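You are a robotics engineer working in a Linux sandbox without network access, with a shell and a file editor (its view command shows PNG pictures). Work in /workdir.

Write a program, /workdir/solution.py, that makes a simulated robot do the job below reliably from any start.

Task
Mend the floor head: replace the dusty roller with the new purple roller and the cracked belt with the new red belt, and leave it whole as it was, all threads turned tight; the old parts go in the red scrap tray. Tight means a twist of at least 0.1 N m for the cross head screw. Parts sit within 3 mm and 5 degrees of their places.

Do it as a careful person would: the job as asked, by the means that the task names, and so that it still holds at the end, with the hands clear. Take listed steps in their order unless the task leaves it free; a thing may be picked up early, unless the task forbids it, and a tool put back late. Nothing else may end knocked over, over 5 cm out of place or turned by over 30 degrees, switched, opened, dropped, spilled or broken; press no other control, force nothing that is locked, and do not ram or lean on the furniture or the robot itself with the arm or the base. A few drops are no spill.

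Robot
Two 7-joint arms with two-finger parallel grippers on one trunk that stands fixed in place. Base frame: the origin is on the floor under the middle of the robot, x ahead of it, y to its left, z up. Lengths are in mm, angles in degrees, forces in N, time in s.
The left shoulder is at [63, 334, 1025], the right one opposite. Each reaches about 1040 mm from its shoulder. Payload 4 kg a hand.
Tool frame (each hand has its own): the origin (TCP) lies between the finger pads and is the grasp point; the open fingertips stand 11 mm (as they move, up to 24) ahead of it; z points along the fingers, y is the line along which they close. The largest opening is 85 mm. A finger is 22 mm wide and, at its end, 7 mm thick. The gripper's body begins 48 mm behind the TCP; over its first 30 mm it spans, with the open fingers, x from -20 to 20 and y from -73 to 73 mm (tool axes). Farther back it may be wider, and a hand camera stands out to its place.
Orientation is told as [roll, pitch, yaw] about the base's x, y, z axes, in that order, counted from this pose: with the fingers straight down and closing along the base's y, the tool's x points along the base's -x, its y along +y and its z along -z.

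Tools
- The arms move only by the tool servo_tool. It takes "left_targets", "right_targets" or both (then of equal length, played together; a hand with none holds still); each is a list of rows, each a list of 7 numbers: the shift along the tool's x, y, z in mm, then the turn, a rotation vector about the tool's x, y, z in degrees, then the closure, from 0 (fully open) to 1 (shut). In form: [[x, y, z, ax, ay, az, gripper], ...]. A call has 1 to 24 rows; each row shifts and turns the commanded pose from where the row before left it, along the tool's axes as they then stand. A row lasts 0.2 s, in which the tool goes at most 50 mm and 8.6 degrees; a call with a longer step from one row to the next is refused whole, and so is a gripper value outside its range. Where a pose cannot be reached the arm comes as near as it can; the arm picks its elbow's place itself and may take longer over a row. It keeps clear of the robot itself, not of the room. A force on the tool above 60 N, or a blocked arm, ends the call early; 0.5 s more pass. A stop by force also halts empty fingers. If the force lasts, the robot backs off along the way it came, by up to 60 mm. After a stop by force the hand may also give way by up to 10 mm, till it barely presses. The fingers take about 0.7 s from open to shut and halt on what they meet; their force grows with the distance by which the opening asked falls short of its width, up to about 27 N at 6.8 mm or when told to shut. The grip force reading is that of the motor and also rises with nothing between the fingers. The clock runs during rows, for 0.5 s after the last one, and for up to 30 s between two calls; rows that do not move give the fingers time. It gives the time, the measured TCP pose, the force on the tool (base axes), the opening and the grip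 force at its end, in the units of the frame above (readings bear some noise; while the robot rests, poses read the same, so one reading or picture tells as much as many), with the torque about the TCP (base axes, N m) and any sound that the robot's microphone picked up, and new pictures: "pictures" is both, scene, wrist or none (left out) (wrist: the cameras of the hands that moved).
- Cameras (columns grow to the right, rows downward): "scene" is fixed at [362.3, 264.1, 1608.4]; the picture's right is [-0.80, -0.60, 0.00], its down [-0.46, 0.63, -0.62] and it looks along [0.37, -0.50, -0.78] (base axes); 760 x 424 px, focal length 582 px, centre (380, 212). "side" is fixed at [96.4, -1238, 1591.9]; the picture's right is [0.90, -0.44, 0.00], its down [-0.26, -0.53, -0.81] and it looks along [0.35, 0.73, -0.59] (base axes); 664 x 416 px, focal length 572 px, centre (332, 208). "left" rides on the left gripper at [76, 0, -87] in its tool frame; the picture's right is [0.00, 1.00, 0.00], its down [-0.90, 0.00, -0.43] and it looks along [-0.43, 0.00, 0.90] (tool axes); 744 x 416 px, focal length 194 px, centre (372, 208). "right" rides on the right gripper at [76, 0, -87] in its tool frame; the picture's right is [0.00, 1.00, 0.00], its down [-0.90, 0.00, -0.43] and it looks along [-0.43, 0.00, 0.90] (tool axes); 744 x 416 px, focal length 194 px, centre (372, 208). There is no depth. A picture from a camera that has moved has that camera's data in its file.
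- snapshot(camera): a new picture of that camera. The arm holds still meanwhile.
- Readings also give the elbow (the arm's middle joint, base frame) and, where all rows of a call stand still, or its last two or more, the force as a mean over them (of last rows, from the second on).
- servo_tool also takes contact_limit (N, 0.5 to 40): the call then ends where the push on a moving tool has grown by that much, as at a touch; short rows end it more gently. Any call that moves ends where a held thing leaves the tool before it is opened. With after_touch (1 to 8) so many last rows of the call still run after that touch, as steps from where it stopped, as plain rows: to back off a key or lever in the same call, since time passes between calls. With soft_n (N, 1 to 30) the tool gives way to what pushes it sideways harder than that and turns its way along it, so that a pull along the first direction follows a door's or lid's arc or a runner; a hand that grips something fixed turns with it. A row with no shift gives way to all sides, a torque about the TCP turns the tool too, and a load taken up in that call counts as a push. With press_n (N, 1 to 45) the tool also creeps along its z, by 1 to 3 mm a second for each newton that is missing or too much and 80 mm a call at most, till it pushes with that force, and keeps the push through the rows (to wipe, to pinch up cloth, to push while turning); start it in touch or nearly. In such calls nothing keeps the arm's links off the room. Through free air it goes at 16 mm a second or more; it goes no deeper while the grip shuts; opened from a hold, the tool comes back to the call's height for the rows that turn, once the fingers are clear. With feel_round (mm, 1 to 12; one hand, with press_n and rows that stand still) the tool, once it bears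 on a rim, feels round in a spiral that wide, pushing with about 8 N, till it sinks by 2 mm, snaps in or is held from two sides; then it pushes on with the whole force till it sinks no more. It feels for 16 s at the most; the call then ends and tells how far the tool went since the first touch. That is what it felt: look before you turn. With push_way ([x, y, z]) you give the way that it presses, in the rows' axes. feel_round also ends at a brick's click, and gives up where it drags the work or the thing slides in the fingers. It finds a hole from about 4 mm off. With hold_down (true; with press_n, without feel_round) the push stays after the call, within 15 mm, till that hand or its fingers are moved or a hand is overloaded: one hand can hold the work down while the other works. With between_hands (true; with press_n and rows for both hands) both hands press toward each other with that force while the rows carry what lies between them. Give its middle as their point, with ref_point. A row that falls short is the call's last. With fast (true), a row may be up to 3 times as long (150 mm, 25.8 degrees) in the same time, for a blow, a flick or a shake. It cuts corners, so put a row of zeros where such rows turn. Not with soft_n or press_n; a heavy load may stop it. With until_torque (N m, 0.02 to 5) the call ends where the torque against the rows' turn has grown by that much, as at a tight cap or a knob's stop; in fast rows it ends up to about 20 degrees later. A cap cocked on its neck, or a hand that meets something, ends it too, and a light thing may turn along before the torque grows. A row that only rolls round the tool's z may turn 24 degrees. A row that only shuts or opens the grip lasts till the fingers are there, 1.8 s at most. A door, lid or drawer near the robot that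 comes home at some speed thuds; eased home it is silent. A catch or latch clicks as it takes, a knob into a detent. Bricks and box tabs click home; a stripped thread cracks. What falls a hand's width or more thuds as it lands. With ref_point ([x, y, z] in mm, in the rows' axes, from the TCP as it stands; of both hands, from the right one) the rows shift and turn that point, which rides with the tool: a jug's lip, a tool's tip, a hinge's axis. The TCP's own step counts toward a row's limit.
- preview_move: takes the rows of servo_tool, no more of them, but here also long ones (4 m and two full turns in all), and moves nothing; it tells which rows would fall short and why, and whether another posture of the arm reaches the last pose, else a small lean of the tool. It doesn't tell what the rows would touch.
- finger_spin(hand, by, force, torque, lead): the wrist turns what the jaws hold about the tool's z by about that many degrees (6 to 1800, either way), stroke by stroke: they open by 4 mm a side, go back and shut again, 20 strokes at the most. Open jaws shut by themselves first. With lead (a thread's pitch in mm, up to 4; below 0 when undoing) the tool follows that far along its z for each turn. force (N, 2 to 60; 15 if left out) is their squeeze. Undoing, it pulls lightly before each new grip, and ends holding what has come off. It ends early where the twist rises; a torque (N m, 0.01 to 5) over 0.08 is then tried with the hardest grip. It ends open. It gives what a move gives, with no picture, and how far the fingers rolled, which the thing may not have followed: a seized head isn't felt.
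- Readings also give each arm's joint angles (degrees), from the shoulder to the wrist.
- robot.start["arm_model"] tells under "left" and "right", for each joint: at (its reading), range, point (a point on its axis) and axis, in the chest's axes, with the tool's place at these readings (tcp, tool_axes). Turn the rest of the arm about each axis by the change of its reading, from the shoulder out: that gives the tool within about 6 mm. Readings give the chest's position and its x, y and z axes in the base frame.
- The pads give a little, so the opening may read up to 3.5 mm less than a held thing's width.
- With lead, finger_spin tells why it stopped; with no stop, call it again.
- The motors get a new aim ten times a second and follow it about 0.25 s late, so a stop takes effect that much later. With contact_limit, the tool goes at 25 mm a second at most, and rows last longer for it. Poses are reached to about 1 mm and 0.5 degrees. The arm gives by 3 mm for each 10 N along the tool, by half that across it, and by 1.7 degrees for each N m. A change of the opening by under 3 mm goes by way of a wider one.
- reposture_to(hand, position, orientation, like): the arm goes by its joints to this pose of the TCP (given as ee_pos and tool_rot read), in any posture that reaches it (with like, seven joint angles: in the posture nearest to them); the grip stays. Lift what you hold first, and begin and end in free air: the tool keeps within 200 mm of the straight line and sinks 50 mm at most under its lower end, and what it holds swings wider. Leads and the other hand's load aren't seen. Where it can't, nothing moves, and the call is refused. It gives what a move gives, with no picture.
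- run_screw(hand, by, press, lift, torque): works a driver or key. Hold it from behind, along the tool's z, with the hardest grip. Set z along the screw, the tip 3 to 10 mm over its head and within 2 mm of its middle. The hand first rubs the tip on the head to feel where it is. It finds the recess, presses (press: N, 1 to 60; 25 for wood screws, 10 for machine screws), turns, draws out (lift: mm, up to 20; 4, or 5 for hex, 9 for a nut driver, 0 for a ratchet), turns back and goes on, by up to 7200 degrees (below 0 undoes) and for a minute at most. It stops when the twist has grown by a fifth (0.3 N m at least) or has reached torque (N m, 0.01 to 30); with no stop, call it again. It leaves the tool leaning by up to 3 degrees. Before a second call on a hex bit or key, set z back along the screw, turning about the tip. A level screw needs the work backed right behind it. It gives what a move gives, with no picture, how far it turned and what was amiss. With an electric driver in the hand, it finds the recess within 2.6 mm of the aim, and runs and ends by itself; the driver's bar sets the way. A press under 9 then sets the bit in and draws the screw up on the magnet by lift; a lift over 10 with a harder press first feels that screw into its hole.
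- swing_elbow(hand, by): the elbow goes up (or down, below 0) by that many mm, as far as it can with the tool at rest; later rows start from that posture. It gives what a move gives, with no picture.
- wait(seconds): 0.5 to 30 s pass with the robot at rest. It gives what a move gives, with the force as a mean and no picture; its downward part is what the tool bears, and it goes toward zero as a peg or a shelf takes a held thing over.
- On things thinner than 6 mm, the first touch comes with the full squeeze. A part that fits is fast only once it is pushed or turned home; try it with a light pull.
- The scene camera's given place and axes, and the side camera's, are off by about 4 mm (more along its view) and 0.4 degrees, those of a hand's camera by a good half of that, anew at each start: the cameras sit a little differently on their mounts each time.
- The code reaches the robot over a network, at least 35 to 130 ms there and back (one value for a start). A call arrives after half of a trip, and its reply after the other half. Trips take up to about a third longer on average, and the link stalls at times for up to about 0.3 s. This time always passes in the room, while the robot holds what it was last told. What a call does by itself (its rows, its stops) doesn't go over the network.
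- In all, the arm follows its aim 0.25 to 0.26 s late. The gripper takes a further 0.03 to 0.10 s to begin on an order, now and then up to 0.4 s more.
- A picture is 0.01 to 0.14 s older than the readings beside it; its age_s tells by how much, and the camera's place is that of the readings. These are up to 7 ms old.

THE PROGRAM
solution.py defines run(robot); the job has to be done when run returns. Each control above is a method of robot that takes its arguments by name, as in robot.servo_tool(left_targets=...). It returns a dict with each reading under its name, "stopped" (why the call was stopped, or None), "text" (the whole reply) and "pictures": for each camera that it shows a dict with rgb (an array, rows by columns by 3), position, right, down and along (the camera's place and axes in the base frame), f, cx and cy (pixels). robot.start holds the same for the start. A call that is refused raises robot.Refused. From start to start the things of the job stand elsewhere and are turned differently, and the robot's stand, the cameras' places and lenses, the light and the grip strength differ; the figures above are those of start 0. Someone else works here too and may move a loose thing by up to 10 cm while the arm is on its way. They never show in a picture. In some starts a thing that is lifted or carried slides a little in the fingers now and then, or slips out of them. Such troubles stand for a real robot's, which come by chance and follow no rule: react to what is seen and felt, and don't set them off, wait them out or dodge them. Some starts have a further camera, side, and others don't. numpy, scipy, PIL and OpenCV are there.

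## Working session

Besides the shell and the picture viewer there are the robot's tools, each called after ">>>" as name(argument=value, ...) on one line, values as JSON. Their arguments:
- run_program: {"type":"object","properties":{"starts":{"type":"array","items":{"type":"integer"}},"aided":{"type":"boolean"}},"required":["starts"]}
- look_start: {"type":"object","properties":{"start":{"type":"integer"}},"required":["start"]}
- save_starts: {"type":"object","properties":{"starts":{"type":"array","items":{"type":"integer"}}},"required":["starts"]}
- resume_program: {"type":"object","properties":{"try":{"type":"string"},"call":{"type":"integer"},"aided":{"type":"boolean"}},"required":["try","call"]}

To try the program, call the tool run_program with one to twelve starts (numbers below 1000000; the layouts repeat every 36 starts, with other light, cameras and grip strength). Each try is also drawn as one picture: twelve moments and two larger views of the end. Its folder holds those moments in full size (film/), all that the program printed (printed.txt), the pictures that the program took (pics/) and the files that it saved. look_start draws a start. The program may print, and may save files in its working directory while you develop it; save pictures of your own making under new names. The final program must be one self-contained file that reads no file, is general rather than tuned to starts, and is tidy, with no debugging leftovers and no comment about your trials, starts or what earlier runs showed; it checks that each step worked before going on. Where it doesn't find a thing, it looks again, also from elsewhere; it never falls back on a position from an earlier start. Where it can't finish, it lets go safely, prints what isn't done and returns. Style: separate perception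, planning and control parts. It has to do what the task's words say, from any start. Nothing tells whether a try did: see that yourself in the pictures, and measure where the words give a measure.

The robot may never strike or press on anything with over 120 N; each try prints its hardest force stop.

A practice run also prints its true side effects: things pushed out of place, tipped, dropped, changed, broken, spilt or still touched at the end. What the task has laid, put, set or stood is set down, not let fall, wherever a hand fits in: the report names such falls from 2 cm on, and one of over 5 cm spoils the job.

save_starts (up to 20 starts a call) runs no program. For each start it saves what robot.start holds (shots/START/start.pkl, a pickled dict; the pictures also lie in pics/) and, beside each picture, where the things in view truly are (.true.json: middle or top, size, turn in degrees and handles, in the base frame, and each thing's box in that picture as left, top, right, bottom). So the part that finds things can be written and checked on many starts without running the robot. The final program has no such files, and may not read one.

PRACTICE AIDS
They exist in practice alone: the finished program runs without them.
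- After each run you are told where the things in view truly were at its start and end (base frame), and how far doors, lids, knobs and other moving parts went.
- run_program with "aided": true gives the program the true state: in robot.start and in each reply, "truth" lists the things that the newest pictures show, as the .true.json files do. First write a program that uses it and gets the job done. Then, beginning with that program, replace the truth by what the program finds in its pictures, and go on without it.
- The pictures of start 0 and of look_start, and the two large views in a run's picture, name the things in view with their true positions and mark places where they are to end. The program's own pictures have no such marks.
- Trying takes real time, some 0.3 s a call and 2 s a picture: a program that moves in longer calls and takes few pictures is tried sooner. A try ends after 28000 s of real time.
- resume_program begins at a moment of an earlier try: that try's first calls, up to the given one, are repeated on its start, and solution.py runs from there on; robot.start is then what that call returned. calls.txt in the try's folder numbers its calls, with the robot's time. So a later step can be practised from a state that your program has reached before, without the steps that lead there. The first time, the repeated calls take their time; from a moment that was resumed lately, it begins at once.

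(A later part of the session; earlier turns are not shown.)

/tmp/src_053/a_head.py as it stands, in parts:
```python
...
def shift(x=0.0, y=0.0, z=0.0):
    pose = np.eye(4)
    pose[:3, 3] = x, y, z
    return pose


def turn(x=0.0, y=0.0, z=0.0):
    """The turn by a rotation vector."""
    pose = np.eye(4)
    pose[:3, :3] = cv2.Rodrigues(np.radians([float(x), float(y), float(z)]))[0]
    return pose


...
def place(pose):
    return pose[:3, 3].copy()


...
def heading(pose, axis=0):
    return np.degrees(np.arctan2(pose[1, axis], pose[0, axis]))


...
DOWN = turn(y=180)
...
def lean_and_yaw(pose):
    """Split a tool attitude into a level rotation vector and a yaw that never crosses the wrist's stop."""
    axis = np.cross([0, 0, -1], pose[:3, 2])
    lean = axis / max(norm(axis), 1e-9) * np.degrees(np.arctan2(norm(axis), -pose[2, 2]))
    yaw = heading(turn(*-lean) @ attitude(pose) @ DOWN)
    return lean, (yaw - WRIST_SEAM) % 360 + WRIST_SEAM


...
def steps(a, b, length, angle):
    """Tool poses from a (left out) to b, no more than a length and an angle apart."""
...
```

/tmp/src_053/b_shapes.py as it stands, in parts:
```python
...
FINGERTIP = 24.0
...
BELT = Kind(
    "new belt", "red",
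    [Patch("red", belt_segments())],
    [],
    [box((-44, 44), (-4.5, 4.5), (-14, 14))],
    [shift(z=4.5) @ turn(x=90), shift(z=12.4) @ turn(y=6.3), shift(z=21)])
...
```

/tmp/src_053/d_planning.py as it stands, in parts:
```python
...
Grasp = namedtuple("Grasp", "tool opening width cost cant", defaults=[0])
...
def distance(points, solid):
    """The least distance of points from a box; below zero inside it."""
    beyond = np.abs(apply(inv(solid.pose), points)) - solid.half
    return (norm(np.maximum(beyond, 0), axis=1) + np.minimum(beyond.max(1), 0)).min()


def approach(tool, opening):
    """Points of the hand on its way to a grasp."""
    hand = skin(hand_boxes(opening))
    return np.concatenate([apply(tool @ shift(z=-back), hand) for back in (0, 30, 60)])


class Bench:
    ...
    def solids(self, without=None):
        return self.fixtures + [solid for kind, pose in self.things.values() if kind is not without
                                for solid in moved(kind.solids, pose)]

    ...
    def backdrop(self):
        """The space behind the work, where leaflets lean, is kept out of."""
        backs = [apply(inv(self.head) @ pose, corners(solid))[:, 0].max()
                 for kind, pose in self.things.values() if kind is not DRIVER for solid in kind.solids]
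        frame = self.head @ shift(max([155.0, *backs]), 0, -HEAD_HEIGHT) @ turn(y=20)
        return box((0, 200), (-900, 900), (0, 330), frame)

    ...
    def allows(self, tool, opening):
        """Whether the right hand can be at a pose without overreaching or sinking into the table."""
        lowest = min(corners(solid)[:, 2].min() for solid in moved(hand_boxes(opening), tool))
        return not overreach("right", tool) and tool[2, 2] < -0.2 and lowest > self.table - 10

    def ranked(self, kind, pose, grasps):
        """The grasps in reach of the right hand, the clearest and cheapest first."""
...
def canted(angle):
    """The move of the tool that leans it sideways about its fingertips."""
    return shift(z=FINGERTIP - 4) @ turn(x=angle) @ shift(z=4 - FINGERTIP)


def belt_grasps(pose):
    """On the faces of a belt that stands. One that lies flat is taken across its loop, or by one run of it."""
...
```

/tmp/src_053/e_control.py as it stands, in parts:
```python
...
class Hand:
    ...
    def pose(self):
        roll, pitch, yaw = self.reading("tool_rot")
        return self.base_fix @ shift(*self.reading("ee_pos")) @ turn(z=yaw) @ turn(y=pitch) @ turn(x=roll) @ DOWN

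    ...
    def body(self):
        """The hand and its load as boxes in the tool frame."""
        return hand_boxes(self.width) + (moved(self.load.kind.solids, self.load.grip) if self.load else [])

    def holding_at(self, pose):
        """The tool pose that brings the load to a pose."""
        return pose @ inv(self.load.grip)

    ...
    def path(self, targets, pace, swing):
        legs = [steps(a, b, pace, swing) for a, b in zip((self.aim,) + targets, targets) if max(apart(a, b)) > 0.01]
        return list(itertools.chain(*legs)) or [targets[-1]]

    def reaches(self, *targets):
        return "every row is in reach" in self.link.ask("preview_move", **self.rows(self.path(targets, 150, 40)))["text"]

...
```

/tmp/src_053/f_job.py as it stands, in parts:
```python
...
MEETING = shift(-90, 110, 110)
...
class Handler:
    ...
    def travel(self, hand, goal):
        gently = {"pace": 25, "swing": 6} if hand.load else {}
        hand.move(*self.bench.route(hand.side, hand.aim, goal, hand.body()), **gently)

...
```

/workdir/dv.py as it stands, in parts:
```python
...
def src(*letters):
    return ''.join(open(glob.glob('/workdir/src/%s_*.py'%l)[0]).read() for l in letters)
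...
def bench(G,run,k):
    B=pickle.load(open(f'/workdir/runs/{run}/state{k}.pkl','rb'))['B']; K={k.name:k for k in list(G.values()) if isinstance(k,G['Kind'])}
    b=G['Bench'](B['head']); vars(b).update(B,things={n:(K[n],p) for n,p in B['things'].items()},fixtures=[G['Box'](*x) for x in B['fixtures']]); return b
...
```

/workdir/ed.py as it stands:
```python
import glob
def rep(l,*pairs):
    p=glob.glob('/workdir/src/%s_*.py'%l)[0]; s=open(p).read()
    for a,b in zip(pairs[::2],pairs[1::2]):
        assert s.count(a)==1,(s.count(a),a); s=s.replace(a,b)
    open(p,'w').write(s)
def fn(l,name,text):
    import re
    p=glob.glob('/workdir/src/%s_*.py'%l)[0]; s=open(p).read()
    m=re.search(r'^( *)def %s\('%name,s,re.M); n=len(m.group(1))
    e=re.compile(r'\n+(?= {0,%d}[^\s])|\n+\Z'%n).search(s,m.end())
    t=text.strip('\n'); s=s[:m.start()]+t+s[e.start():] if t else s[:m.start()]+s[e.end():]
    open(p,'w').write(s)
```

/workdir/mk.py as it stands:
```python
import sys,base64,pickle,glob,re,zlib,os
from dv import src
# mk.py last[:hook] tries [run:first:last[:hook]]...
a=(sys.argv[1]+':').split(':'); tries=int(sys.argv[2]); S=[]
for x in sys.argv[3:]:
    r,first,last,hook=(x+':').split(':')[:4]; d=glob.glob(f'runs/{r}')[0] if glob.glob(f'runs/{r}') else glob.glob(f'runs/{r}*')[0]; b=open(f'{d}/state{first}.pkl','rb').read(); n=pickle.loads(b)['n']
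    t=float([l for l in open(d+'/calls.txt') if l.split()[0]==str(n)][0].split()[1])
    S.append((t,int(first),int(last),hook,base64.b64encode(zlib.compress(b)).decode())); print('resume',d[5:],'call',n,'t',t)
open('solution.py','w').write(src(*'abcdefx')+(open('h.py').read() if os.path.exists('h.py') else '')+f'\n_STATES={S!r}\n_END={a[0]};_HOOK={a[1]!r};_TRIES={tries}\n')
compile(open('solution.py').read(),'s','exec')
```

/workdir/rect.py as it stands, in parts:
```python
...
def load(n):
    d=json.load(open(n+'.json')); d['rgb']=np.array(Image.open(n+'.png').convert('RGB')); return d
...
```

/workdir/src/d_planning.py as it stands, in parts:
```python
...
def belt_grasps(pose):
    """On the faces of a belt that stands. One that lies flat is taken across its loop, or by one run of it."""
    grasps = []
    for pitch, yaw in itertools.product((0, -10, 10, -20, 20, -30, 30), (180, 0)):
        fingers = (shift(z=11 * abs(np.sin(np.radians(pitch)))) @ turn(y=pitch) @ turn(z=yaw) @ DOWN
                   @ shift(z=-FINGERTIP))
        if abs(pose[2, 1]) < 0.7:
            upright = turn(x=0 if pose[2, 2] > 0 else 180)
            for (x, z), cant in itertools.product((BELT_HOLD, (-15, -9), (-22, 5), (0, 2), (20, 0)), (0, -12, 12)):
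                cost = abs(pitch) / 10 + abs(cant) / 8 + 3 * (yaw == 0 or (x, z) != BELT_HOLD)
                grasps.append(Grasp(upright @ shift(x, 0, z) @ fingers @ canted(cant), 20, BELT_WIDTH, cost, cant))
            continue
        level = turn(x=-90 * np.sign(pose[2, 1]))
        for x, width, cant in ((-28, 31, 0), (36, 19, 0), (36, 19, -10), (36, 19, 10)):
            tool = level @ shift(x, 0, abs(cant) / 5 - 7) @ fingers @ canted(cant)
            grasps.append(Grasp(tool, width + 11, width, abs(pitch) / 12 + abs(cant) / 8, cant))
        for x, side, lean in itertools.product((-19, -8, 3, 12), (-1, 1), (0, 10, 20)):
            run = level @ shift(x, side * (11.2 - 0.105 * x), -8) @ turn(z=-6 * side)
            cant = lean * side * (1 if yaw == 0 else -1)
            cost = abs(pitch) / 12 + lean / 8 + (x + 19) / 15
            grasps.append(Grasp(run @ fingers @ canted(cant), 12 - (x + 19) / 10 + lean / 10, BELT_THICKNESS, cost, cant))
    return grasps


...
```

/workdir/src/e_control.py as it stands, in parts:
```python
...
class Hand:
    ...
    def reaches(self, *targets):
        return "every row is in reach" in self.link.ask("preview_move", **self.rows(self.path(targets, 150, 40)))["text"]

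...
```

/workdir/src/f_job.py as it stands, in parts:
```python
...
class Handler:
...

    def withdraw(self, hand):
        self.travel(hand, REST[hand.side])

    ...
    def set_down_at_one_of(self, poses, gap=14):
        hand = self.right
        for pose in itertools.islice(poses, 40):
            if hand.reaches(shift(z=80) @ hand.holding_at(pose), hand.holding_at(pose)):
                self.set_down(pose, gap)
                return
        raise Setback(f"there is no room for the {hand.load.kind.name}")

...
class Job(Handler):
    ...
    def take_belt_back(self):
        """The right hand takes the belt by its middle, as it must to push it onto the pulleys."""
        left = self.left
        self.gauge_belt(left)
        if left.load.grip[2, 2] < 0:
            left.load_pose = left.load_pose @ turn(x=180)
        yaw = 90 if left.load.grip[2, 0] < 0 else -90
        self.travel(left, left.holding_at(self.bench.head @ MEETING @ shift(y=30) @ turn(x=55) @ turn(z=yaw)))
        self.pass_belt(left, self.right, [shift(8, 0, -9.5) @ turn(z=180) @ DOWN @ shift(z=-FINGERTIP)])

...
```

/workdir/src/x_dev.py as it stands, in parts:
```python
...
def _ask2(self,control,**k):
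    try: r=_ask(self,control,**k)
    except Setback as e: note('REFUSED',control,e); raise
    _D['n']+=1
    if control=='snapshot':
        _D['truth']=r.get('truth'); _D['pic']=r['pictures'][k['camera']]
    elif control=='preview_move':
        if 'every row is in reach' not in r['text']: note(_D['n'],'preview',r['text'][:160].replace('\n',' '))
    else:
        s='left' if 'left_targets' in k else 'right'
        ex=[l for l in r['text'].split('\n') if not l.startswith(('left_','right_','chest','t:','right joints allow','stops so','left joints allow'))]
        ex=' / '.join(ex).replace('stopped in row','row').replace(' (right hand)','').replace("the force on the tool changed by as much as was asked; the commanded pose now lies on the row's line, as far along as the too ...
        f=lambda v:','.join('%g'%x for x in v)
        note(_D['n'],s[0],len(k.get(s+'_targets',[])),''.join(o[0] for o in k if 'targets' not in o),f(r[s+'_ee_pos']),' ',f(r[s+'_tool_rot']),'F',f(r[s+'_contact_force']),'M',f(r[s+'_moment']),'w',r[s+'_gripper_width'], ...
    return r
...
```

View /workdir/pics/m.png

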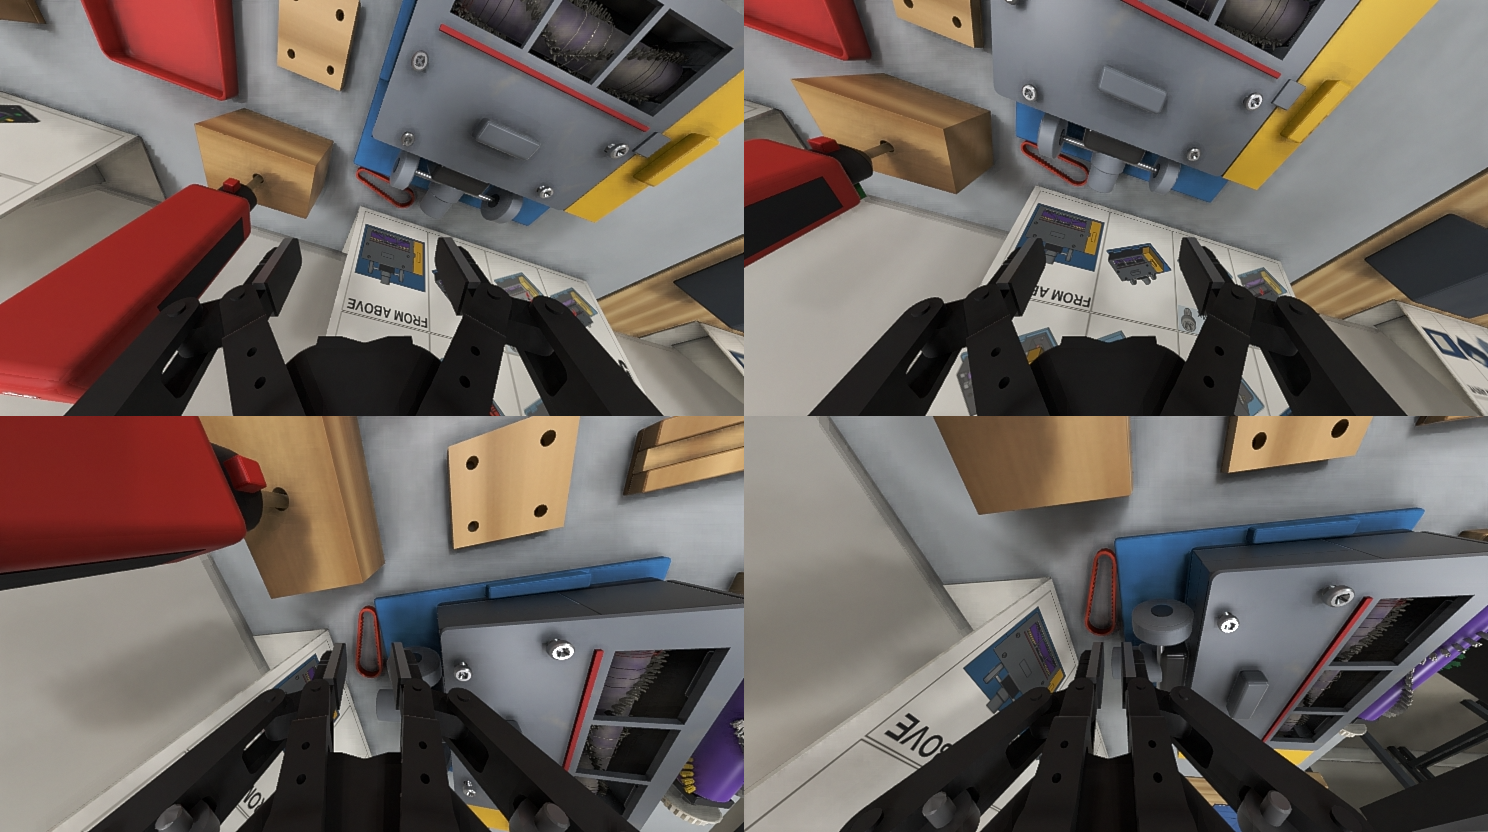

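```bash
cd /workdir && for r in runs/053_* runs/049_start4[19] runs/047_start36; do echo == $r; awk '/^STEP 8/{p=1} /^STEP 9/{p=0} p' $r/log.txt | awk '($2=="l" && $NF+0>7 && $NF+0<10.5)' | sed -E 's/ F .*//' | head -3 | tr '\n' '|'; echo; done; python - <<'E'
from dv import *
G={}; exec(src(*'abcd'),G); globals().update({k:v for k,v in G.items() if k[0]!='_'})
b=bench(G,'053_start52',3); pose=b.pose(BELT); print(place(pose),heading(pose))
res=[]
level = turn(x=-90 * np.sign(pose[2, 1]))
S=b.solids(BELT)+[b.backdrop()]
for pitch,yaw,x,cant in itertools.product(range(-20,21,5),(0,180),(36,42),range(-15,16,3)):
    fingers = (shift(z=11 * abs(np.sin(np.radians(pitch)))) @ turn(y=pitch) @ turn(z=yaw) @ DOWN@ shift(z=-FINGERTIP))
    tool = pose@level @ shift(x, 0, abs(cant) / 5 - 7) @ fingers @ canted(cant)
    if not b.allows(tool,30): continue
    P=approach(tool,28); d=[distance(P,s) for s in S]
    res.append((min(d),int(np.argmin(d)),pitch,round(lean_and_yaw(tool)[1]),x,cant,np.round(np.sort(d)[:3]),np.argsort(d)[:3]))
res.sort(key=lambda r:-r[0])
for r in [r for r in res if r[3]<180][:8]+[r for r in res if r[3]>180][:4]: print(r)
print([(i,place(s.pose).round()) for i,s in enumerate(S)])
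E
```

```text
== runs/053_start37
256 l 2  597.3,-67.6,900.2   170.1,85.8,-100.4|261 l 24  581.4,-56.6,916.9   20.2,7,161|262 l 9  574.4,-53.7,920.9   0,-0.1,179.6|
== runs/053_start38
259 l 2  571.2,-86.9,925.9   -50.9,-20,29.8|264 l 24  573.2,-63.9,923.1   -2.9,17.9,126.7|265 l 14  574.9,-53.1,921.2   -0.1,0.3,179.9|
== runs/053_start39

== runs/053_start43
279 l 2  585.7,-98.5,931.5   48.9,34.3,-148.4|284 l 15  574.2,-51.1,921.6   0.1,0.2,179.6|289 l 24  591.7,-79.9,925.3   24.7,61.5,117.4|
== runs/053_start45

== runs/053_start52

== runs/053_start56
257 l 2  585,-90.2,923.7   57.7,29.5,-144.5|262 l 16  572.9,-54.6,920.2   0,0.1,179.9|270 l 22  574.6,-54,919.5   0,0.3,-179.5|
== runs/053_start60

== runs/049_start41
317 l 2  594.4,-124.6,914.8   0.4,82.9,90.3|322 l 24  577.3,-107.3,919.5   13.8,3.9,165.2|323 l 7  574.6,-102.8,920.4   0.4,0,-179.9|
== runs/049_start49
287 l 2  593.7,-129.8,919.9   0.2,76.6,90.4|292 l 24  577.3,-108.3,920.3   10.7,2.7,167.5|293 l 6  574.3,-105.4,921   -0.2,0.1,180|
== runs/047_start36

[ 826.73 -327.27  725.87] -102.82331511291564
(np.float64(-2.4014875075646387), 13, -5, 78, 42, 9, array([-2., -2., -1.]), array([13,  2,  7]))
(np.float64(-3.712159987371365), 7, -5, 78, 42, 12, array([-4., -2., -2.]), array([7, 2, 4]))
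(np.float64(-4.95324619975446), 13, 0, 77, 36, 12, array([-5., -4., -3.]), array([13,  7,  2]))
(np.float64(-5.217272968742122), 7, 15, 75, 36, 15, array([-5., -4., -3.]), array([ 7,  0, 13]))
(np.float64(-5.46025645680038), 7, 10, 76, 42, 15, array([-5., -3., -1.]), array([ 7,  0, 13]))
(np.float64(-5.940679423950485), 13, 15, 75, 42, 15, array([-6., -5., -4.]), array([13,  7,  0]))
(np.float64(-6.297876889897566), 13, 10, 76, 42, 12, array([-6., -2., -1.]), array([13,  7,  0]))
(np.float64(-6.655979342637352), 13, 5, 77, 42, 12, array([-7., -4., -2.]), array([13,  7,  0]))
(np.float64(2.194817149495634), 7, 0, 257, 42, -6, array([2., 4., 4.]), array([7, 0, 2]))
(np.float64(1.3424849419067186), 4, 5, 257, 36, -6, array([1., 1., 2.]), array([4, 2, 7]))
(np.float64(-0.5454808399615558), 7, 5, 257, 42, -9, array([-1.,  1.,  3.]), array([ 7,  0, 13]))
(np.float64(-0.7387716559017008), 13, 5, 257, 42, -6, array([-1.,  2.,  4.]), array([13,  7,  0]))
[(0, array([ 684., -268.,  750.])), (1, array([ 681., -155.,  747.])), (2, array([ 775., -328.,  763.])), (3, array([ 775., -208.,  763.])), (4, array([ 768., -268.,  757.])), (5, array([ 788., -268.,  755.])), (6, array([ 828., -460.,  754.])), (7, array([ 684., -264.,  781.])), (8, array([ 715., -271.,  788.])), (9, array([ 684., -146.,  761.])), (10, array([ 684., -143.,  786.])), (11, array([ 657., -570.,  731.])), (12, array([ 551., -248.,  742.])), (13, array([ 827., -459.,  880.])), (14, array([ 827., -460.,  770.])), (15, array([1001., -268.,  840.]))]
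```

```bash
cd /workdir && python - <<'E'
import pickle
d=pickle.load(open('shots/0/start.pkl','rb'))
for s in ('left','right'):
    m=d['arm_model'][s]
    print(s, m.keys() if isinstance(m,dict) else type(m))
    for j in m['joints']: print(j)
    print({k:v for k,v in m.items() if k!='joints'})
E
grep -m3 -A0 "^131 \|^132 " runs/053_start52/log.txt | cut -c1-260; grep "^ *131 \|^ *132 " runs/053_start52/calls.txt | cut -c1-400; ls *.py
```

```text
left dict_keys(['at', 'range', 'point', 'axis', 'slides', 'tcp', 'tool_axes'])
131 preview right hand would fall short: row 6, 7, 8 (row 6: joint 7 at its end (1 is at the shoulder); short by 11.0 mm and 19.0 degrees; another posture of the arm reache
132 preview right hand would fall short: row 6, 7, 8 (row 6: joint 7 at its end (1 is at the shoulder); short by 12.0 mm and 21.0 degrees; another posture of the arm reache
131 258.4 s preview_move
132 258.6 s preview_move
chk.py
dv.py
ed.py
h.py
lib0.py
mk.py
mont.py
rect.py
scr.py
solution.py
t1.py
t10.py
t11.py
t12.py
t13.py
t14.py
t15.py
t2.py
t3.py
t4.py
t5.py
t6.py
t7.py
t8.py
t9.py
truth_tab.py
x.pyTraceback (most recent call last):
  File "<stdin>", line 6, in <module>
KeyError: 'joints'
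```

```bash
cd /workdir && cat > ik.py <<'E'
import pickle,numpy as np
from scipy.spatial.transform import Rotation as R
d=pickle.load(open('/workdir/shots/0/start.pkl','rb'))
M={s:{k:np.array(v,float) for k,v in d['arm_model'][s].items()} for s in ('left','right')}
CH=np.array([0,0,1024.7])
def fk(s,q):
    m=M[s]; T=np.eye(4); J=[]
    for p,a,dq in zip(m['point'],m['axis'],np.array(q)-m['at']):
        J.append((T[:3,:3]@p+T[:3,3],T[:3,:3]@a)); X=np.eye(4); X[:3,:3]=R.from_rotvec(a*dq,degrees=True).as_matrix(); X[:3,3]=p-X[:3,:3]@p; T=T@X
    E=np.eye(4); E[:3,:3]=m['tool_axes'].T; E[:3,3]=m['tcp']; T=T@E
    Jm=np.array([np.r_[np.radians(np.cross(a,T[:3,3]-p)),5*a] for p,a in J]).T; T[:3,3]+=CH
    return T,Jm,J[3][0]+CH
def ik(s,q,G):
    q=np.array(q,float)
    for _ in range(8):
        T,J,_=fk(s,q); e=np.r_[G[:3,3]-T[:3,3],5*R.from_matrix(G[:3,:3]@T[:3,:3].T).as_rotvec(degrees=True)]
        q+=J.T@np.linalg.solve(J@J.T+0.01*np.eye(6),e)
    return q
if __name__=='__main__':
    for s in M: print(M[s]['range'].tolist(),M[s]['at']); print(fk(s,M[s]['at'])[0].round(2))
E
python ik.py
```

```text
[[-175.0, 175.0], [-126.0, 126.0], [-175.0, 175.0], [2.0, 145.0], [-175.0, 175.0], [-117.0, 117.0], [-175.0, 175.0]] [ 34.38  23.17 -21.26  70.34   8.21  87.92 125.65]
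[[-1.0000e+00  0.0000e+00  0.0000e+00  3.7590e+02]
 [ 0.0000e+00  1.0000e+00 -0.0000e+00 -1.6800e+01]
 [-0.0000e+00 -0.0000e+00 -1.0000e+00  1.0925e+03]
 [ 0.0000e+00  0.0000e+00  0.0000e+00  1.0000e+00]]
[[-175.0, 175.0], [-126.0, 126.0], [-175.0, 175.0], [2.0, 145.0], [-175.0, 175.0], [-117.0, 117.0], [-175.0, 175.0]] [  12.41   21.29   51.71   78.45  -16.56   88.04 -142.13]
[[-1.000e+00  0.000e+00  0.000e+00  4.673e+02]
 [ 0.000e+00  1.000e+00 -0.000e+00 -4.917e+02]
 [-0.000e+00 -0.000e+00 -1.000e+00  1.093e+03]
 [ 0.000e+00  0.000e+00  0.000e+00  1.000e+00]]
```

```bash
cd /workdir && python - <<'E'
from dv import *
from ik import fk,ik
G={}; exec(src(*'abcd'),G); globals().update({k:v for k,v in G.items() if k[0]!='_'})
np.set_printoptions(precision=0)
def go(s,q,*T):
    a=fk(s,q)[0]; lo=np.full(7,999.);hi=-lo
    for b in T:
        for p in steps(a,b,20,5): q=ik(s,q,p); lo=np.minimum(lo,q);hi=np.maximum(hi,q)
        a=b
    return q,lo,hi
b=bench(G,'053_start52',3); pose=b.pose(BELT)
q0=go('right',[12.4, 21.3, 51.7, 78.5, -16.6, 88.0, -142.1],shift(500, -480, 1050) @ turn(z=20) @ DOWN)[0]
for g in b.ranked(BELT,pose,belt_grasps(pose))[:5]:
    T=pose@g.tool; print(place(T),lean_and_yaw(T),go('right',q0,T)[0])
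head=shift(685,-268,780)
ql=go('left',[8, 12, 4, 92, -1, 76, 87],head@shift(-110,215,140)@turn(z=180)@DOWN)[0]; print(ql)
for lean in (60,75,90):
  for yaw in (90,270):
    print(lean,yaw,go('left',ql,shift(595,-100,925)@turn(x=-lean)@turn(z=yaw)@DOWN)[0])
E
grep -A1 "^289 " runs/053_start43/log.txt | cut -c1-80
```

```text
[ 815. -362.  745.] (array([ -2., -10.,  -0.]), np.float64(257.17669105853173)) [ -4.  74. -11.  34.  14.  63.  74.]
[ 814. -366.  746.] (array([  7., -12.,   0.]), np.float64(256.2995953379085)) [-11.  73. -16.  38.   8.  59.  80.]
[ 815. -362.  745.] (array([ -2., -10.,  -0.]), np.float64(77.17669105853172)) [  5.  74.  25.  35. -25.  64. -93.]
[ 816. -358.  746.] (array([-12.,  -8.,  -0.]), np.float64(258.05378687290175)) [ 2. 77. -6. 26. 20. 71. 70.]
[ 816. -358.  746.] (array([-12.,  -8.,  -0.]), np.float64(78.05378687290177)) [   9.   78.   30.   27.  -18.   71. -100.]
[ 43.  52.  17.  48. -14.  81. -30.]
60 90 [ -6.  60. -45.  80. -36.  35. 103.]
60 270 [ 16.  51.  -2.  81. -75.  58. -56.]
75 90 [-14.  73. -57.  83. -42.  33. 120.]
75 270 [  7.  58. -11.  84. -85.  62. -40.]
90 90 [-17.  87. -64.  81. -46.  37. 135.]
90 270 [  2.  69. -20.  82. -89.  70. -29.]
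289 l 24  591.7,-79.9,925.3   24.7,61.5,117.4 F 0.3,0.3,-1.1 M -0.02,-0.02,-0.03
290 l 6  595.3,-85.3,926.6   0.4,74.6,90 F 0.1,0,0.2 M -0.02,0,0.01 w 8.8 
```

```bash
cd /workdir && python - <<'E'
from ed import *
rep('x',"""'w',r[s+'_gripper_width'],ex)""","""'w',r[s+'_gripper_width'],ex,'J',','.join('%d'%x for x in r[s+'_joint angles']))""")
rep('d',"""        for x, width, cant in ((-28, 31, 0), (36, 19, 0), (36, 19, -10), (36, 19, 10)):
            tool = level @ shift(x, 0, abs(cant) / 5 - 7) @ fingers @ canted(cant)
            grasps.append(Grasp(tool, width + 11, width, abs(pitch) / 12 + abs(cant) / 8, cant))
""","""        for (x, width, play), cant in itertools.product(((-28, 31, 11), (36, 19, 11), (42, 18, 7)), (0, -9, 9)):
            tool = level @ shift(x, 0, abs(cant) / 5 - 7) @ fingers @ canted(cant)
            grasps.append(Grasp(tool, width + play, width, abs(pitch) / 12 + abs(cant) * width / 150 + (play < 10), cant))
""","""itertools.product((0, -10, 10, -20, 20, -30, 30), (180, 0))""","""itertools.product((0, -5, 5, -10, 10, -20, 20, -30, 30), (180, 0))""")
rep('f',"""    def withdraw(self, hand):
""","""    def can_travel(self, hand, goal):
        \"\"\"Whether a hand gets to a goal with some turn of the wrist to spare.\"\"\"
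        route = self.bench.route(hand.side, hand.aim, goal, hand.body())
        return hand.reaches(*route, goal @ turn(z=10), goal @ turn(z=-10))

    def withdraw(self, hand):
""","""            if hand.reaches(shift(z=80) @ hand.holding_at(pose), hand.holding_at(pose)):
""","""            if self.can_travel(hand, hand.holding_at(pose)):
""","""        self.travel(left, left.holding_at(self.bench.head @ MEETING @ shift(y=30) @ turn(x=55) @ turn(z=yaw)))
""","""        offer = left.holding_at(self.bench.head @ MEETING @ shift(y=30) @ turn(x=55) @ turn(z=yaw))
        offers = (offer @ turn(z=roll) for roll in (0, -20, 20, -40, 40))
        self.travel(left, next((tool for tool in offers if self.can_travel(left, tool)), offer))
""")
E
sed -i 's/s\/ M \\S+\/\/;/s\/ M \\S+\/\/; s\/ J \\S+$\/\/;/' lg.sh; cat lg.sh; grep -o "'right_joint[^']*'" -r t*.py | head -2; python -c "
import pickle;d=pickle.load(open('shots/0/start.pkl','rb'));print([k for k in d if 'joint' in k])"; python mk.py 14 4 053_start52:3:4 053_start56:8:9
```

```text
#!/bin/bash
# lg.sh run from to : log lines between two call numbers
awk -v a=$2 -v b=$3 '$1+0>0{n=$1+0} n>=a&&n<=b' runs/$1/log.txt | sed -E 's/ M \S+//; s/ J \S+$//; s/  +/ /g; s/\[ /[/g' | cut -c1-${4:-150}
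['left_joint angles', 'right_joint angles']
resume 053_start52 call 106 t 219.3
resume 053_start56 call 229 t 441.3
```

```bash
cd /workdir && python - <<'E'
from ed import *
rep('e',"self.path(targets, 150, 40)","self.path(targets, 250, 45)")
rep('x',"r['text'][:160].replace('\\n',' '))","r['text'][:260].replace('\\n',' '),len(list(k.values())[0]))")
E
python mk.py 14 4 053_start52:3:4 053_start56:8:9
```

```text
resume 053_start52 call 106 t 219.3
resume 053_start56 call 229 t 441.3
```

>>> resume_program(try="053_start52", call=106, aided=true)

```text
start 52: the program ran to its end; ended at 342 s after 108 calls; force stops 0; side effects: none; picture: runs/054_start52/film.png
truly, at the start (base frame, mm): purple roller middle [552.0, -248.0, 743.0], turned -90.0 degrees; red belt middle [827.0, -327.0, 724.0], turned 52.0 degrees; yellow belt cover middle [685.0, -146.0, 767.0], turned -90.0 degrees; grey sole plate middle [685.0, -263.0, 786.0], turned -90.0 degrees; cross head screw middle [693.0, -188.0, 781.0], turned -90.0 degrees; cross head screw middle [741.0, -205.0, 781.0], turned -90.0 degrees; dusty roller middle [647.0, -253.0, 760.0], turned -90.0 degrees; scrap top [658.0, -570.0, 724.0], turned -90.0 degrees; red scrap tray middle [658.0, -570.0, 732.0], turned -90.0 degrees; yellow bristle strip middle [610.0, -725.0, 785.0], turned -90.0 degrees; electric cross screwdriver middle [829.0, -460.0, 879.0], turned -90.0 degrees; green bristle strip middle [660.0, -725.0, 785.0], turned -90.0 degrees; way bar (green end pushed in: it drives in; red: o middle [834.0, -460.0, 828.0], slid to -5.0 (shut -5.0, open 5.0)
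truly, at the end (base frame, mm): purple roller middle [552.0, -248.0, 743.0], turned -90.0 degrees; red belt middle [827.0, -327.0, 724.0], turned 52.0 degrees; yellow belt cover middle [685.0, -146.0, 767.0], turned -90.0 degrees; grey sole plate middle [685.0, -270.0, 788.0], turned -90.0 degrees; cross head screw middle [693.0, -195.0, 786.0], turned -54.0 degrees; cross head screw middle [745.0, -214.0, 788.0], turned 55.0 degrees; cross head screw middle [646.0, -390.0, 726.0], turned -168.0 degrees; dusty roller middle [647.0, -253.0, 760.0], turned -90.0 degrees; scrap top [658.0, -570.0, 724.0], turned -90.0 degrees; electric cross screwdriver middle [828.0, -459.0, 879.0], turned -90.0 degrees; leaflet middle [929.0, -140.0, 868.0], turned -90.0 degrees; red scrap tray middle [658.0, -570.0, 732.0], turned -90.0 degrees; blue mailer right front ear middle [477.0, 461.0, 721.0], turned to -0.0 degrees (shut 90.0, open 0.0); blue mailer right wall top middle [560.0, 415.0, 721.0], turned to 0.0 degrees (shut 90.0, open 0.0); blue mailer right inner wall middle [560.0, 381.0, 721.0], turned to 0.0 degrees (shut 90.0, open 0.0); blue mailer right outer wall middle [560.0, 450.0, 721.0], turned to -0.0 degrees (shut 90.0, open 0.0)
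truly, parts that move: way bar (green end pushed in: it drives in; red: o slides from -5 (shut) to 5 (open) mm: -5 at the start, -5 to -5 on the way, -5 at the end; blue mailer right front ear turns from 90 (shut) to 0 (open) degrees: -0 at the start, -0 to -0 on the way, -0 at the end; blue mailer right wall top turns from 90 (shut) to 0 (open) degrees: 0 at the start, 0 to 0 on the way, 0 at the end; blue mailer right inner wall turns from 90 (shut) to 0 (open) degrees: 0 at the start, 0 to 0 on the way, 0 at the end; blue mailer right outer wall turns from 90 (shut) to 0 (open) degrees: -0 at the start, -0 to -0 on the way, -0 at the end; blue mailer front wall turns from 90 (shut) to 0 (open) degrees: 0 at the start, 0 to 0 on the way, 0 at the end; blue mailer right back ear turns from 90 (shut) to 0 (open) degrees: 0 at the start, 0 to 0 on the way, 0 at the end; electric cross screwdriver shaft turns from 0 (shut) to 360 (open) degrees: 0 at the start, 0 to 13397.2 on the way, 13397.2 at the end
FAILED ['3:thing is in the way of the new', '3:thing is in the way of the new']
```

>>> resume_program(try="053_start56", call=229, aided=true)

```text
start 56: the program ran to its end; ended at 531 s after 45 calls; force stops 0; side effects: fh belt on the floor; picture: runs/055_start56/film.png
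truly, at the start (base frame, mm): purple roller middle [604.0, -30.0, 738.0], turned -28.0 degrees; red belt middle [539.0, -486.0, 724.0], turned 148.0 degrees; yellow belt cover middle [685.0, -146.0, 767.0], turned -90.0 degrees; grey sole plate middle [685.0, -263.0, 786.0], turned -90.0 degrees; dusty roller middle [647.0, -253.0, 760.0], turned -90.0 degrees; scrap top [658.0, -570.0, 724.0], turned -90.0 degrees; electric cross screwdriver middle [829.0, -460.0, 879.0], turned -90.0 degrees; red scrap tray middle [658.0, -570.0, 732.0], turned -90.0 degrees; address label middle [713.0, 250.0, 795.0], turned -90.0 degrees; yellow bristle strip middle [610.0, -725.0, 785.0], turned -90.0 degrees; way bar (green end pushed in: it drives in; red: o middle [834.0, -460.0, 828.0], slid to -5.0 (shut -5.0, open 5.0); green bristle strip middle [660.0, -725.0, 785.0], turned -90.0 degrees; label feeder middle [761.0, 250.0, 757.0], turned -90.0 degrees; green bristle strip middle [710.0, -725.0, 785.0], turned -90.0 degrees
truly, at the end (base frame, mm): purple roller middle [647.0, -253.0, 760.0], turned -90.0 degrees; red belt middle [313.0, -840.0, 4.0], turned 86.0 degrees; yellow belt cover middle [593.0, 78.0, 747.0], turned -120.0 degrees; grey sole plate middle [750.0, -282.0, 792.0], turned -90.0 degrees; dusty roller middle [659.0, -593.0, 742.0], turned -179.0 degrees; cracked belt middle [660.0, -543.0, 737.0], turned -90.0 degrees; scrap top [658.0, -570.0, 724.0], turned -90.0 degrees; blue mailer right inner wall middle [560.0, 381.0, 721.0], turned to 0.0 degrees (shut 90.0, open 0.0); blue mailer right wall top middle [560.0, 415.0, 721.0], turned to 0.0 degrees (shut 90.0, open 0.0); blue mailer right front ear middle [477.0, 461.0, 721.0], turned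 to -0.0 degrees (shut 90.0, open 0.0); electric cross screwdriver middle [831.0, -460.0, 879.0], turned -89.0 degrees; address label middle [713.0, 250.0, 795.0], turned -90.0 degrees; red scrap tray middle [658.0, -570.0, 732.0], turned -90.0 degrees; blue mailer right outer wall middle [560.0, 450.0, 721.0], turned to -0.0 degrees (shut 90.0, open 0.0); yellow bristle strip middle [610.0, -725.0, 785.0], turned -90.0 degrees; green bristle strip middle [660.0, -725.0, 785.0], turned -90.0 degrees
truly, parts that move: way bar (green end pushed in: it drives in; red: o slides from -5 (shut) to 5 (open) mm: -5 at the start, -5 to -5 on the way, -5 at the end; blue mailer right front ear turns from 90 (shut) to 0 (open) degrees: -0 at the start, -0 to -0 on the way, -0 at the end; blue mailer right wall top turns from 90 (shut) to 0 (open) degrees: 0 at the start, 0 to 0 on the way, 0 at the end; blue mailer right inner wall turns from 90 (shut) to 0 (open) degrees: 0 at the start, 0 to 0 on the way, 0 at the end; blue mailer right outer wall turns from 90 (shut) to 0 (open) degrees: -0 at the start, -0 to -0 on the way, -0 at the end; blue mailer front wall turns from 90 (shut) to 0 (open) degrees: 0 at the start, 0 to 0 on the way, 0 at the end; blue mailer right back ear turns from 90 (shut) to 0 (open) degrees: 0 at the start, 0 to 0 on the way, 0 at the end
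FAILED ['8:left arm fell short of a pose', '8:left arm fell short of a pose']
```

```bash
cd /workdir && sed -E 's/ M \S+//; s/  +/ /g' runs/054_start52/log.txt | grep -v "VIEW" | awk '/preview/{if(++p>2)next} {print}' | cut -c1-250 | grep -E "preview|touch|SETB|SPOT| r (1[0-9]|2[0-9]) " | head -40
```

```text
107 r 20 787.6,-349.6,882.3 -5.4,-11.9,20.2 F 0.9,0.2,-0.2 w 72.5 J -16,65,-53,45,-128,-72,0
SPOT new belt [ 826.8 -327.4 724.6] [ 65.7 -80.5 -77.4] | T [827, -327, 724] 52.0 90
112 preview right hand would fall short: row 5, 6, 7 (row 5: joint 7 at its end (1 is at the shoulder); short by 8.0 mm and 16.0 degrees; another posture of the arm reaches the last pose) 7
115 r 12 799.5,-358.2,815.8 -11.9,4,77.1 F -0.7,-0.1,-0.6 w 25.4 J -13,72,-55,40,-117,-74,56
119 r 7 c 812.3,-363.8,755.6 -11.9,4,77.1 F -0.4,-0.4,0.4 w 25.4 row 5: touch J -12,78,-54,37,-116,-70,57
SETBACK something is in the way of the new belt
123 r 12 c 803.7,-356.7,805.3 -11.9,4,77.1 F -0.8,0.4,-0.2 w 33.2 J -12,74,-55,39,-117,-74,56
125 r 11 787,-348.2,880.3 -5.4,-12,20.5 F -0.4,-1,-0.1 w 33.2 J -16,65,-54,45,-126,-72,0
SPOT new belt [ 827.2 -327.4 723.9] [ 66.6 -81.9 -76.3] | T [827, -327, 724] 52.0 90
130 preview right hand would fall short: row 5, 6, 7 (row 5: joint 7 at its end (1 is at the shoulder); short by 7.0 mm and 14.0 degrees; another posture of the arm reaches the last pose) 7
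136 r 11 798.5,-356.7,814.4 -13.6,-0.6,77.4 F -0.2,0.5,-0.1 w 30.3 J -17,72,-58,46,-117,-69,54
140 r 7 c 812.4,-360.7,760.2 -13.5,-0.5,77.5 F 3.3,-0.1,0.2 w 30.2 row 4: touch J -16,77,-57,42,-115,-66,55
SETBACK something is in the way of the new belt
144 r 13 c 799.1,-358,810 -13.7,-0.7,77.6 F 0.3,0,0.1 w 37.8 J -18,72,-58,47,-117,-69,54
146 r 11 787,-346.9,881.1 -5.5,-11.8,20.4 F 1.1,0.2,0.7 w 37.8 J -16,65,-54,45,-126,-73,0
SPOT new belt [ 827.3 -327.2 723.8] [ 68.6 -82.3 -76. ] | T [827, -327, 724] 52.0 90
168 r 15 793.2,-374.2,813.8 -15.1,-11.7,78.9 F -1.1,0.3,-0.3 w 30.0 J -28,73,-65,53,-120,-62,58
171 r 5 c 804.5,-371,772.4 -15.1,-11.8,78.9 F 2.2,0.2,-0.2 w 30.0 row 5: touch J -26,77,-64,51,-118,-59,58
SETBACK something is in the way of the new belt
175 r 12 c 791.2,-380.8,826 -15.2,-11.7,78.9 F 7.6,-3,2.9 w 36.2 J -28,72,-66,53,-120,-63,58
177 r 14 786.9,-348.8,879.4 -5.5,-11.9,20.5 F 0.1,0,-0.2 w 37.5 J -17,65,-55,45,-126,-73,0
SPOT new belt [ 828. -327.4 723.1] [ 69.3 -82.4 -75.9] | T [827, -327, 724] 52.0 90
209 r 13 808.7,-299.6,813.6 -6.6,3.2,83.5 F -0.6,-0.1,0 w 12.4 J -2,78,-57,19,-118,-85,69
213 r 7 c 814.9,-302.7,753.9 -6.6,3.2,83.5 F 0.2,-0.8,0.5 w 12.4 row 5: touch J -2,83,-57,18,-117,-81,69
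SETBACK something is in the way of the new belt
```

```bash
cd /workdir && sed -E 's/ M \S+//; s/  +/ /g' runs/055_start56/log.txt | grep -v "VIEW" | cut -c1-260 | tail -32
```

```text
248 r 24 593.2,-158.5,889.9 -0.2,45,-89.9 F -0.1,-0.2,-0.3 w 2.9 J -28,54,-43,84,-14,50,98
249 r 1 593.3,-158.4,890 -0.2,45,-89.9 F -1,-0.3,-0.7 w 2.9 J -28,54,-43,84,-14,50,98
250 preview left hand would fall short: row 3, 4 (row 3: joint 6 at its end (1 is at the shoulder); short by 123.0 mm and 22.0 degrees; no clear posture reaches the last pose from here; it does with the tool turned by [-1.0, -20.0, 22.0] degrees about the base
251 preview left hand would fall short: row 4, 5 (row 4: joint 6 at its end (1 is at the shoulder); short by 118.0 mm and 29.0 degrees; no clear posture reaches the last pose from here; it does with the tool turned by [-1.0, -20.0, 22.0] degrees about the base
253 l 1 430.7,401.3,1049.7 -0.2,-0.1,89.7 F -0.4,-0.1,0.6 w 27.6 J 2,9,16,95,-2,75,104
254 l 24 520.7,-41.1,964.2 58,29.9,-144.2 F 0.3,-0.1,-0.4 w 27.6 J 60,29,26,130,-171,40,106
255 l 4 553.6,-65,943.6 58,30,-144.2 F 0.6,-0.2,-0.2 w 27.6 J 62,36,31,123,-166,40,98
256 l 10 c 584.9,-90.6,924.8 58,29.9,-144.2 F -0.7,0.6,-0.5 w 27.6 J 61,41,30,116,-166,39,95
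257 l 2 584.9,-90.5,924.9 58,29.9,-144.2 F -1,-0.6,-0.5 w 9.1 J 61,41,30,116,-166,39,95
258 r 1 593.6,-158.5,889.1 -0.2,45.1,-89.9 F 0,0.2,0 w 14.8 J -28,54,-43,84,-14,50,99
259 r 10 594,-250.3,981 -0.1,45.1,-89.9 F -0.5,-0.2,0.4 w 14.8 J -36,48,-43,75,-15,69,99
260 r 24 533.9,-400.4,1025.1 -5,-15,108.6 F -0.1,0.6,-1 w 14.8 J -15,27,4,76,-17,81,-49
261 r 15 501.2,-478.8,1048.9 0,0.1,20.1 F -0.1,-0.1,1.3 w 14.8 J 0,22,28,79,-10,80,-131
262 l 16 581.4,-72.1,924.9 24.2,22.2,-165.6 F -0.3,1.3,0.7 w 0.0 heard: thud, thud, thud / row 9 (left hand): the held thing left the tool; the commanded pose is now the measured one J 22,37,-25,90,-139,-26,99
SETBACK the new belt slipped out of the fingers
263 r 0 s 501.3,-478.9,1048.9 0,0.1,20.2 F 0.1,0.4,0.2 w 14.8 heard: thud J 0,22,28,79,-10,80,-131
264 l 1 580.6,-72.6,924.3 24.3,22.1,-165.7 F -0.5,-0.3,0.2 w 8.0 J 22,37,-25,91,-139,-26,99
265 l 13 c 558.8,-56.7,966.3 24.3,22.1,-165.7 F -0.1,-0.7,0.5 w 8.0 J 18,31,-30,93,-142,-30,101
266 l 19 454.9,304.3,1030.8 -3.7,5.8,110.1 F -0.2,-0.1,0.4 w 8.0 left hand out of reach, approached as far as the arm can: row 14 (row 14: joint 6, 7 at its end (1 is at the shoulder); short by 15.0 mm and 3.0 degrees) J -36,71,-128,98,-113,-117,175
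SETBACK the left arm fell short of a pose
267 r 0 s 501.2,-478.9,1048.9 0,0.1,20.2 F 0.4,-0.6,0.1 w 14.8 J 0,22,28,79,-10,80,-131
268 l 1 454.9,304,1030.8 -3.7,5.6,110.2 F 0.1,0,-0.2 w 16.0 J -36,71,-128,98,-113,-117,175
269 l 13 c 453.7,304.3,1039.3 -3.7,5.7,110.7 F -0.1,0.6,0.3 w 16.0 left hand out of reach, approached as far as the arm can: row 3 (row 3: joint 6, 7 at its end (1 is at the shoulder); short by 6.0 mm and 0.0 degrees) J -36,70,-129,97,-114,-117,175
SETBACK the left arm fell short of a pose
270 l 6 452.7,304.5,1039.4 -3.7,5.7,110.7 F 0.2,0.3,0 w 16.0 left hand out of reach, approached as far as the arm can: row 1 (row 1: joint 6, 7 at its end (1 is at the shoulder); short by 23.0 mm and 5.0 degrees) J -37,70,-129,97,-114,-117,175
SETBACK the left arm fell short of a pose
271 r 0 s 501.3,-478.8,1048.9 0,0.1,20.2 F -0.4,0.6,0.4 w 14.8 J 0,22,28,79,-10,80,-131
272 l 1 452.7,304.5,1039.4 -3.7,5.6,110.7 F -0.2,0.1,0.3 w 24.0 J -37,70,-129,97,-114,-117,175
273 l 12 c 450.4,304.8,1048.9 -3.7,5.6,110.7 F 0.4,-0.3,-0.3 w 24.0 left hand out of reach, approached as far as the arm can: row 3 (row 3: joint 6, 7 at its end (1 is at the shoulder); short by 6.0 mm and 0.0 degrees) J -37,69,-129,96,-115,-118,175
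SETBACK the left arm fell short of a pose
274 l 6 449.5,305,1047.9 -3.7,5.7,110.7 F 0.4,0.3,-0.6 w 24.0 left hand out of reach, approached as far as the arm can: row 1 (row 1: joint 6, 7 at its end (1 is at the shoulder); short by 23.0 mm and 5.0 degrees) J -37,69,-129,96,-115,-118,175
SETBACK the left arm fell short of a pose
```

```bash
cd /workdir && for r in runs/04[6-9]* runs/05[0-5]*; do grep -q "left the tool" $r/log.txt 2>/dev/null && { echo "== $r"; awk '/left the tool/{print prev; print; w=1} w&&/^SPOT/{print; w=0} {prev=$0}' $r/log.txt | sed -E 's/ F \S+ M \S+//; s/ J \S+$//; s/  +/ /g; s/\(.* hand\)//; s/the held thing left.*//; s/\[[^|]*\|/|/' | cut -c1-130; }; done
```

```text
== runs/047_start43
183 l 15 451.8,297.4,1049.8 0.1,-0.2,90.1 w 44.8 
184 r 15 c 644.7,-261.1,827.9 0.1,-14.1,90.3 w 0.0 row 9: 
== runs/047_start45
GAUGE belt cover | T [685, -148, 821] -90.0 1
137 r 18 568.7,14,834.2 0.2,-0.5,-110.5 w 0.0 row 14: 
SPOT belt cover | T [562, 5, 745] 132.0 115
== runs/049_start38
GAUGE sole plate | T [687, -263, 814] -90.0 0
118 r 24 615.9,-79,816.9 3.3,0.2,168.6 w 0.0 row 24: 
SPOT new roller | T [697, -49, 739] 170.0 24
== runs/049_start43
GAUGE sole plate | T [684, -263, 815] -90.0 0
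132 r 24 614.6,-88.4,813.1 3.6,0.1,174.3 w 0.0 row 24: 
SPOT new roller | T [552, -248, 743] -90.0 0
== runs/049_start45
210 r 2 551.9,-252.5,762.1 1,0.2,90 w 36.9 
211 r 14 c 551.6,-253.3,805.7 1,0.2,90 w 0.0 row 14: 
SPOT new roller | T [551, -250, 743] -90.0 0
231 r 2 551.1,-254,761 -0.1,0.1,90.3 w 36.6 
232 r 14 c 551,-254.2,787.6 0,0,90.2 w 0.0 row 9: 
SPOT new roller | T [552, -250, 743] -90.0 0
== runs/049_start56
GAUGE sole plate | T [686, -263, 815] -90.0 0
138 r 21 629.4,88.2,843.4 3.1,1.3,176.2 w 0.3 row 18: 
== runs/053_start43
208 r 2 551.1,-250.2,762.6 0.9,-0.2,90.1 w 36.8 
209 r 14 c 550.6,-251.9,789 1,-0.2,90.1 w 0.1 row 9: 
SPOT new roller | T [551, -248, 743] -90.0 0
== runs/053_start45
111 r 14 c 846.3,-347.7,792.1 -0.1,20.2,126.4 w 2.5 
113 r 24 729.5,-174.1,816.8 -2.4,0.7,-131.2 w 0.2 row 24: 
SPOT new belt | T [763, -186, 770] -180.0 68
== runs/055_start56
261 r 15 501.2,-478.8,1048.9 0,0.1,20.1 w 14.8 
262 l 16 581.4,-72.1,924.9 24.2,22.2,-165.6 w 0.0 heard: thud, thud, thud / row 9 : 
```

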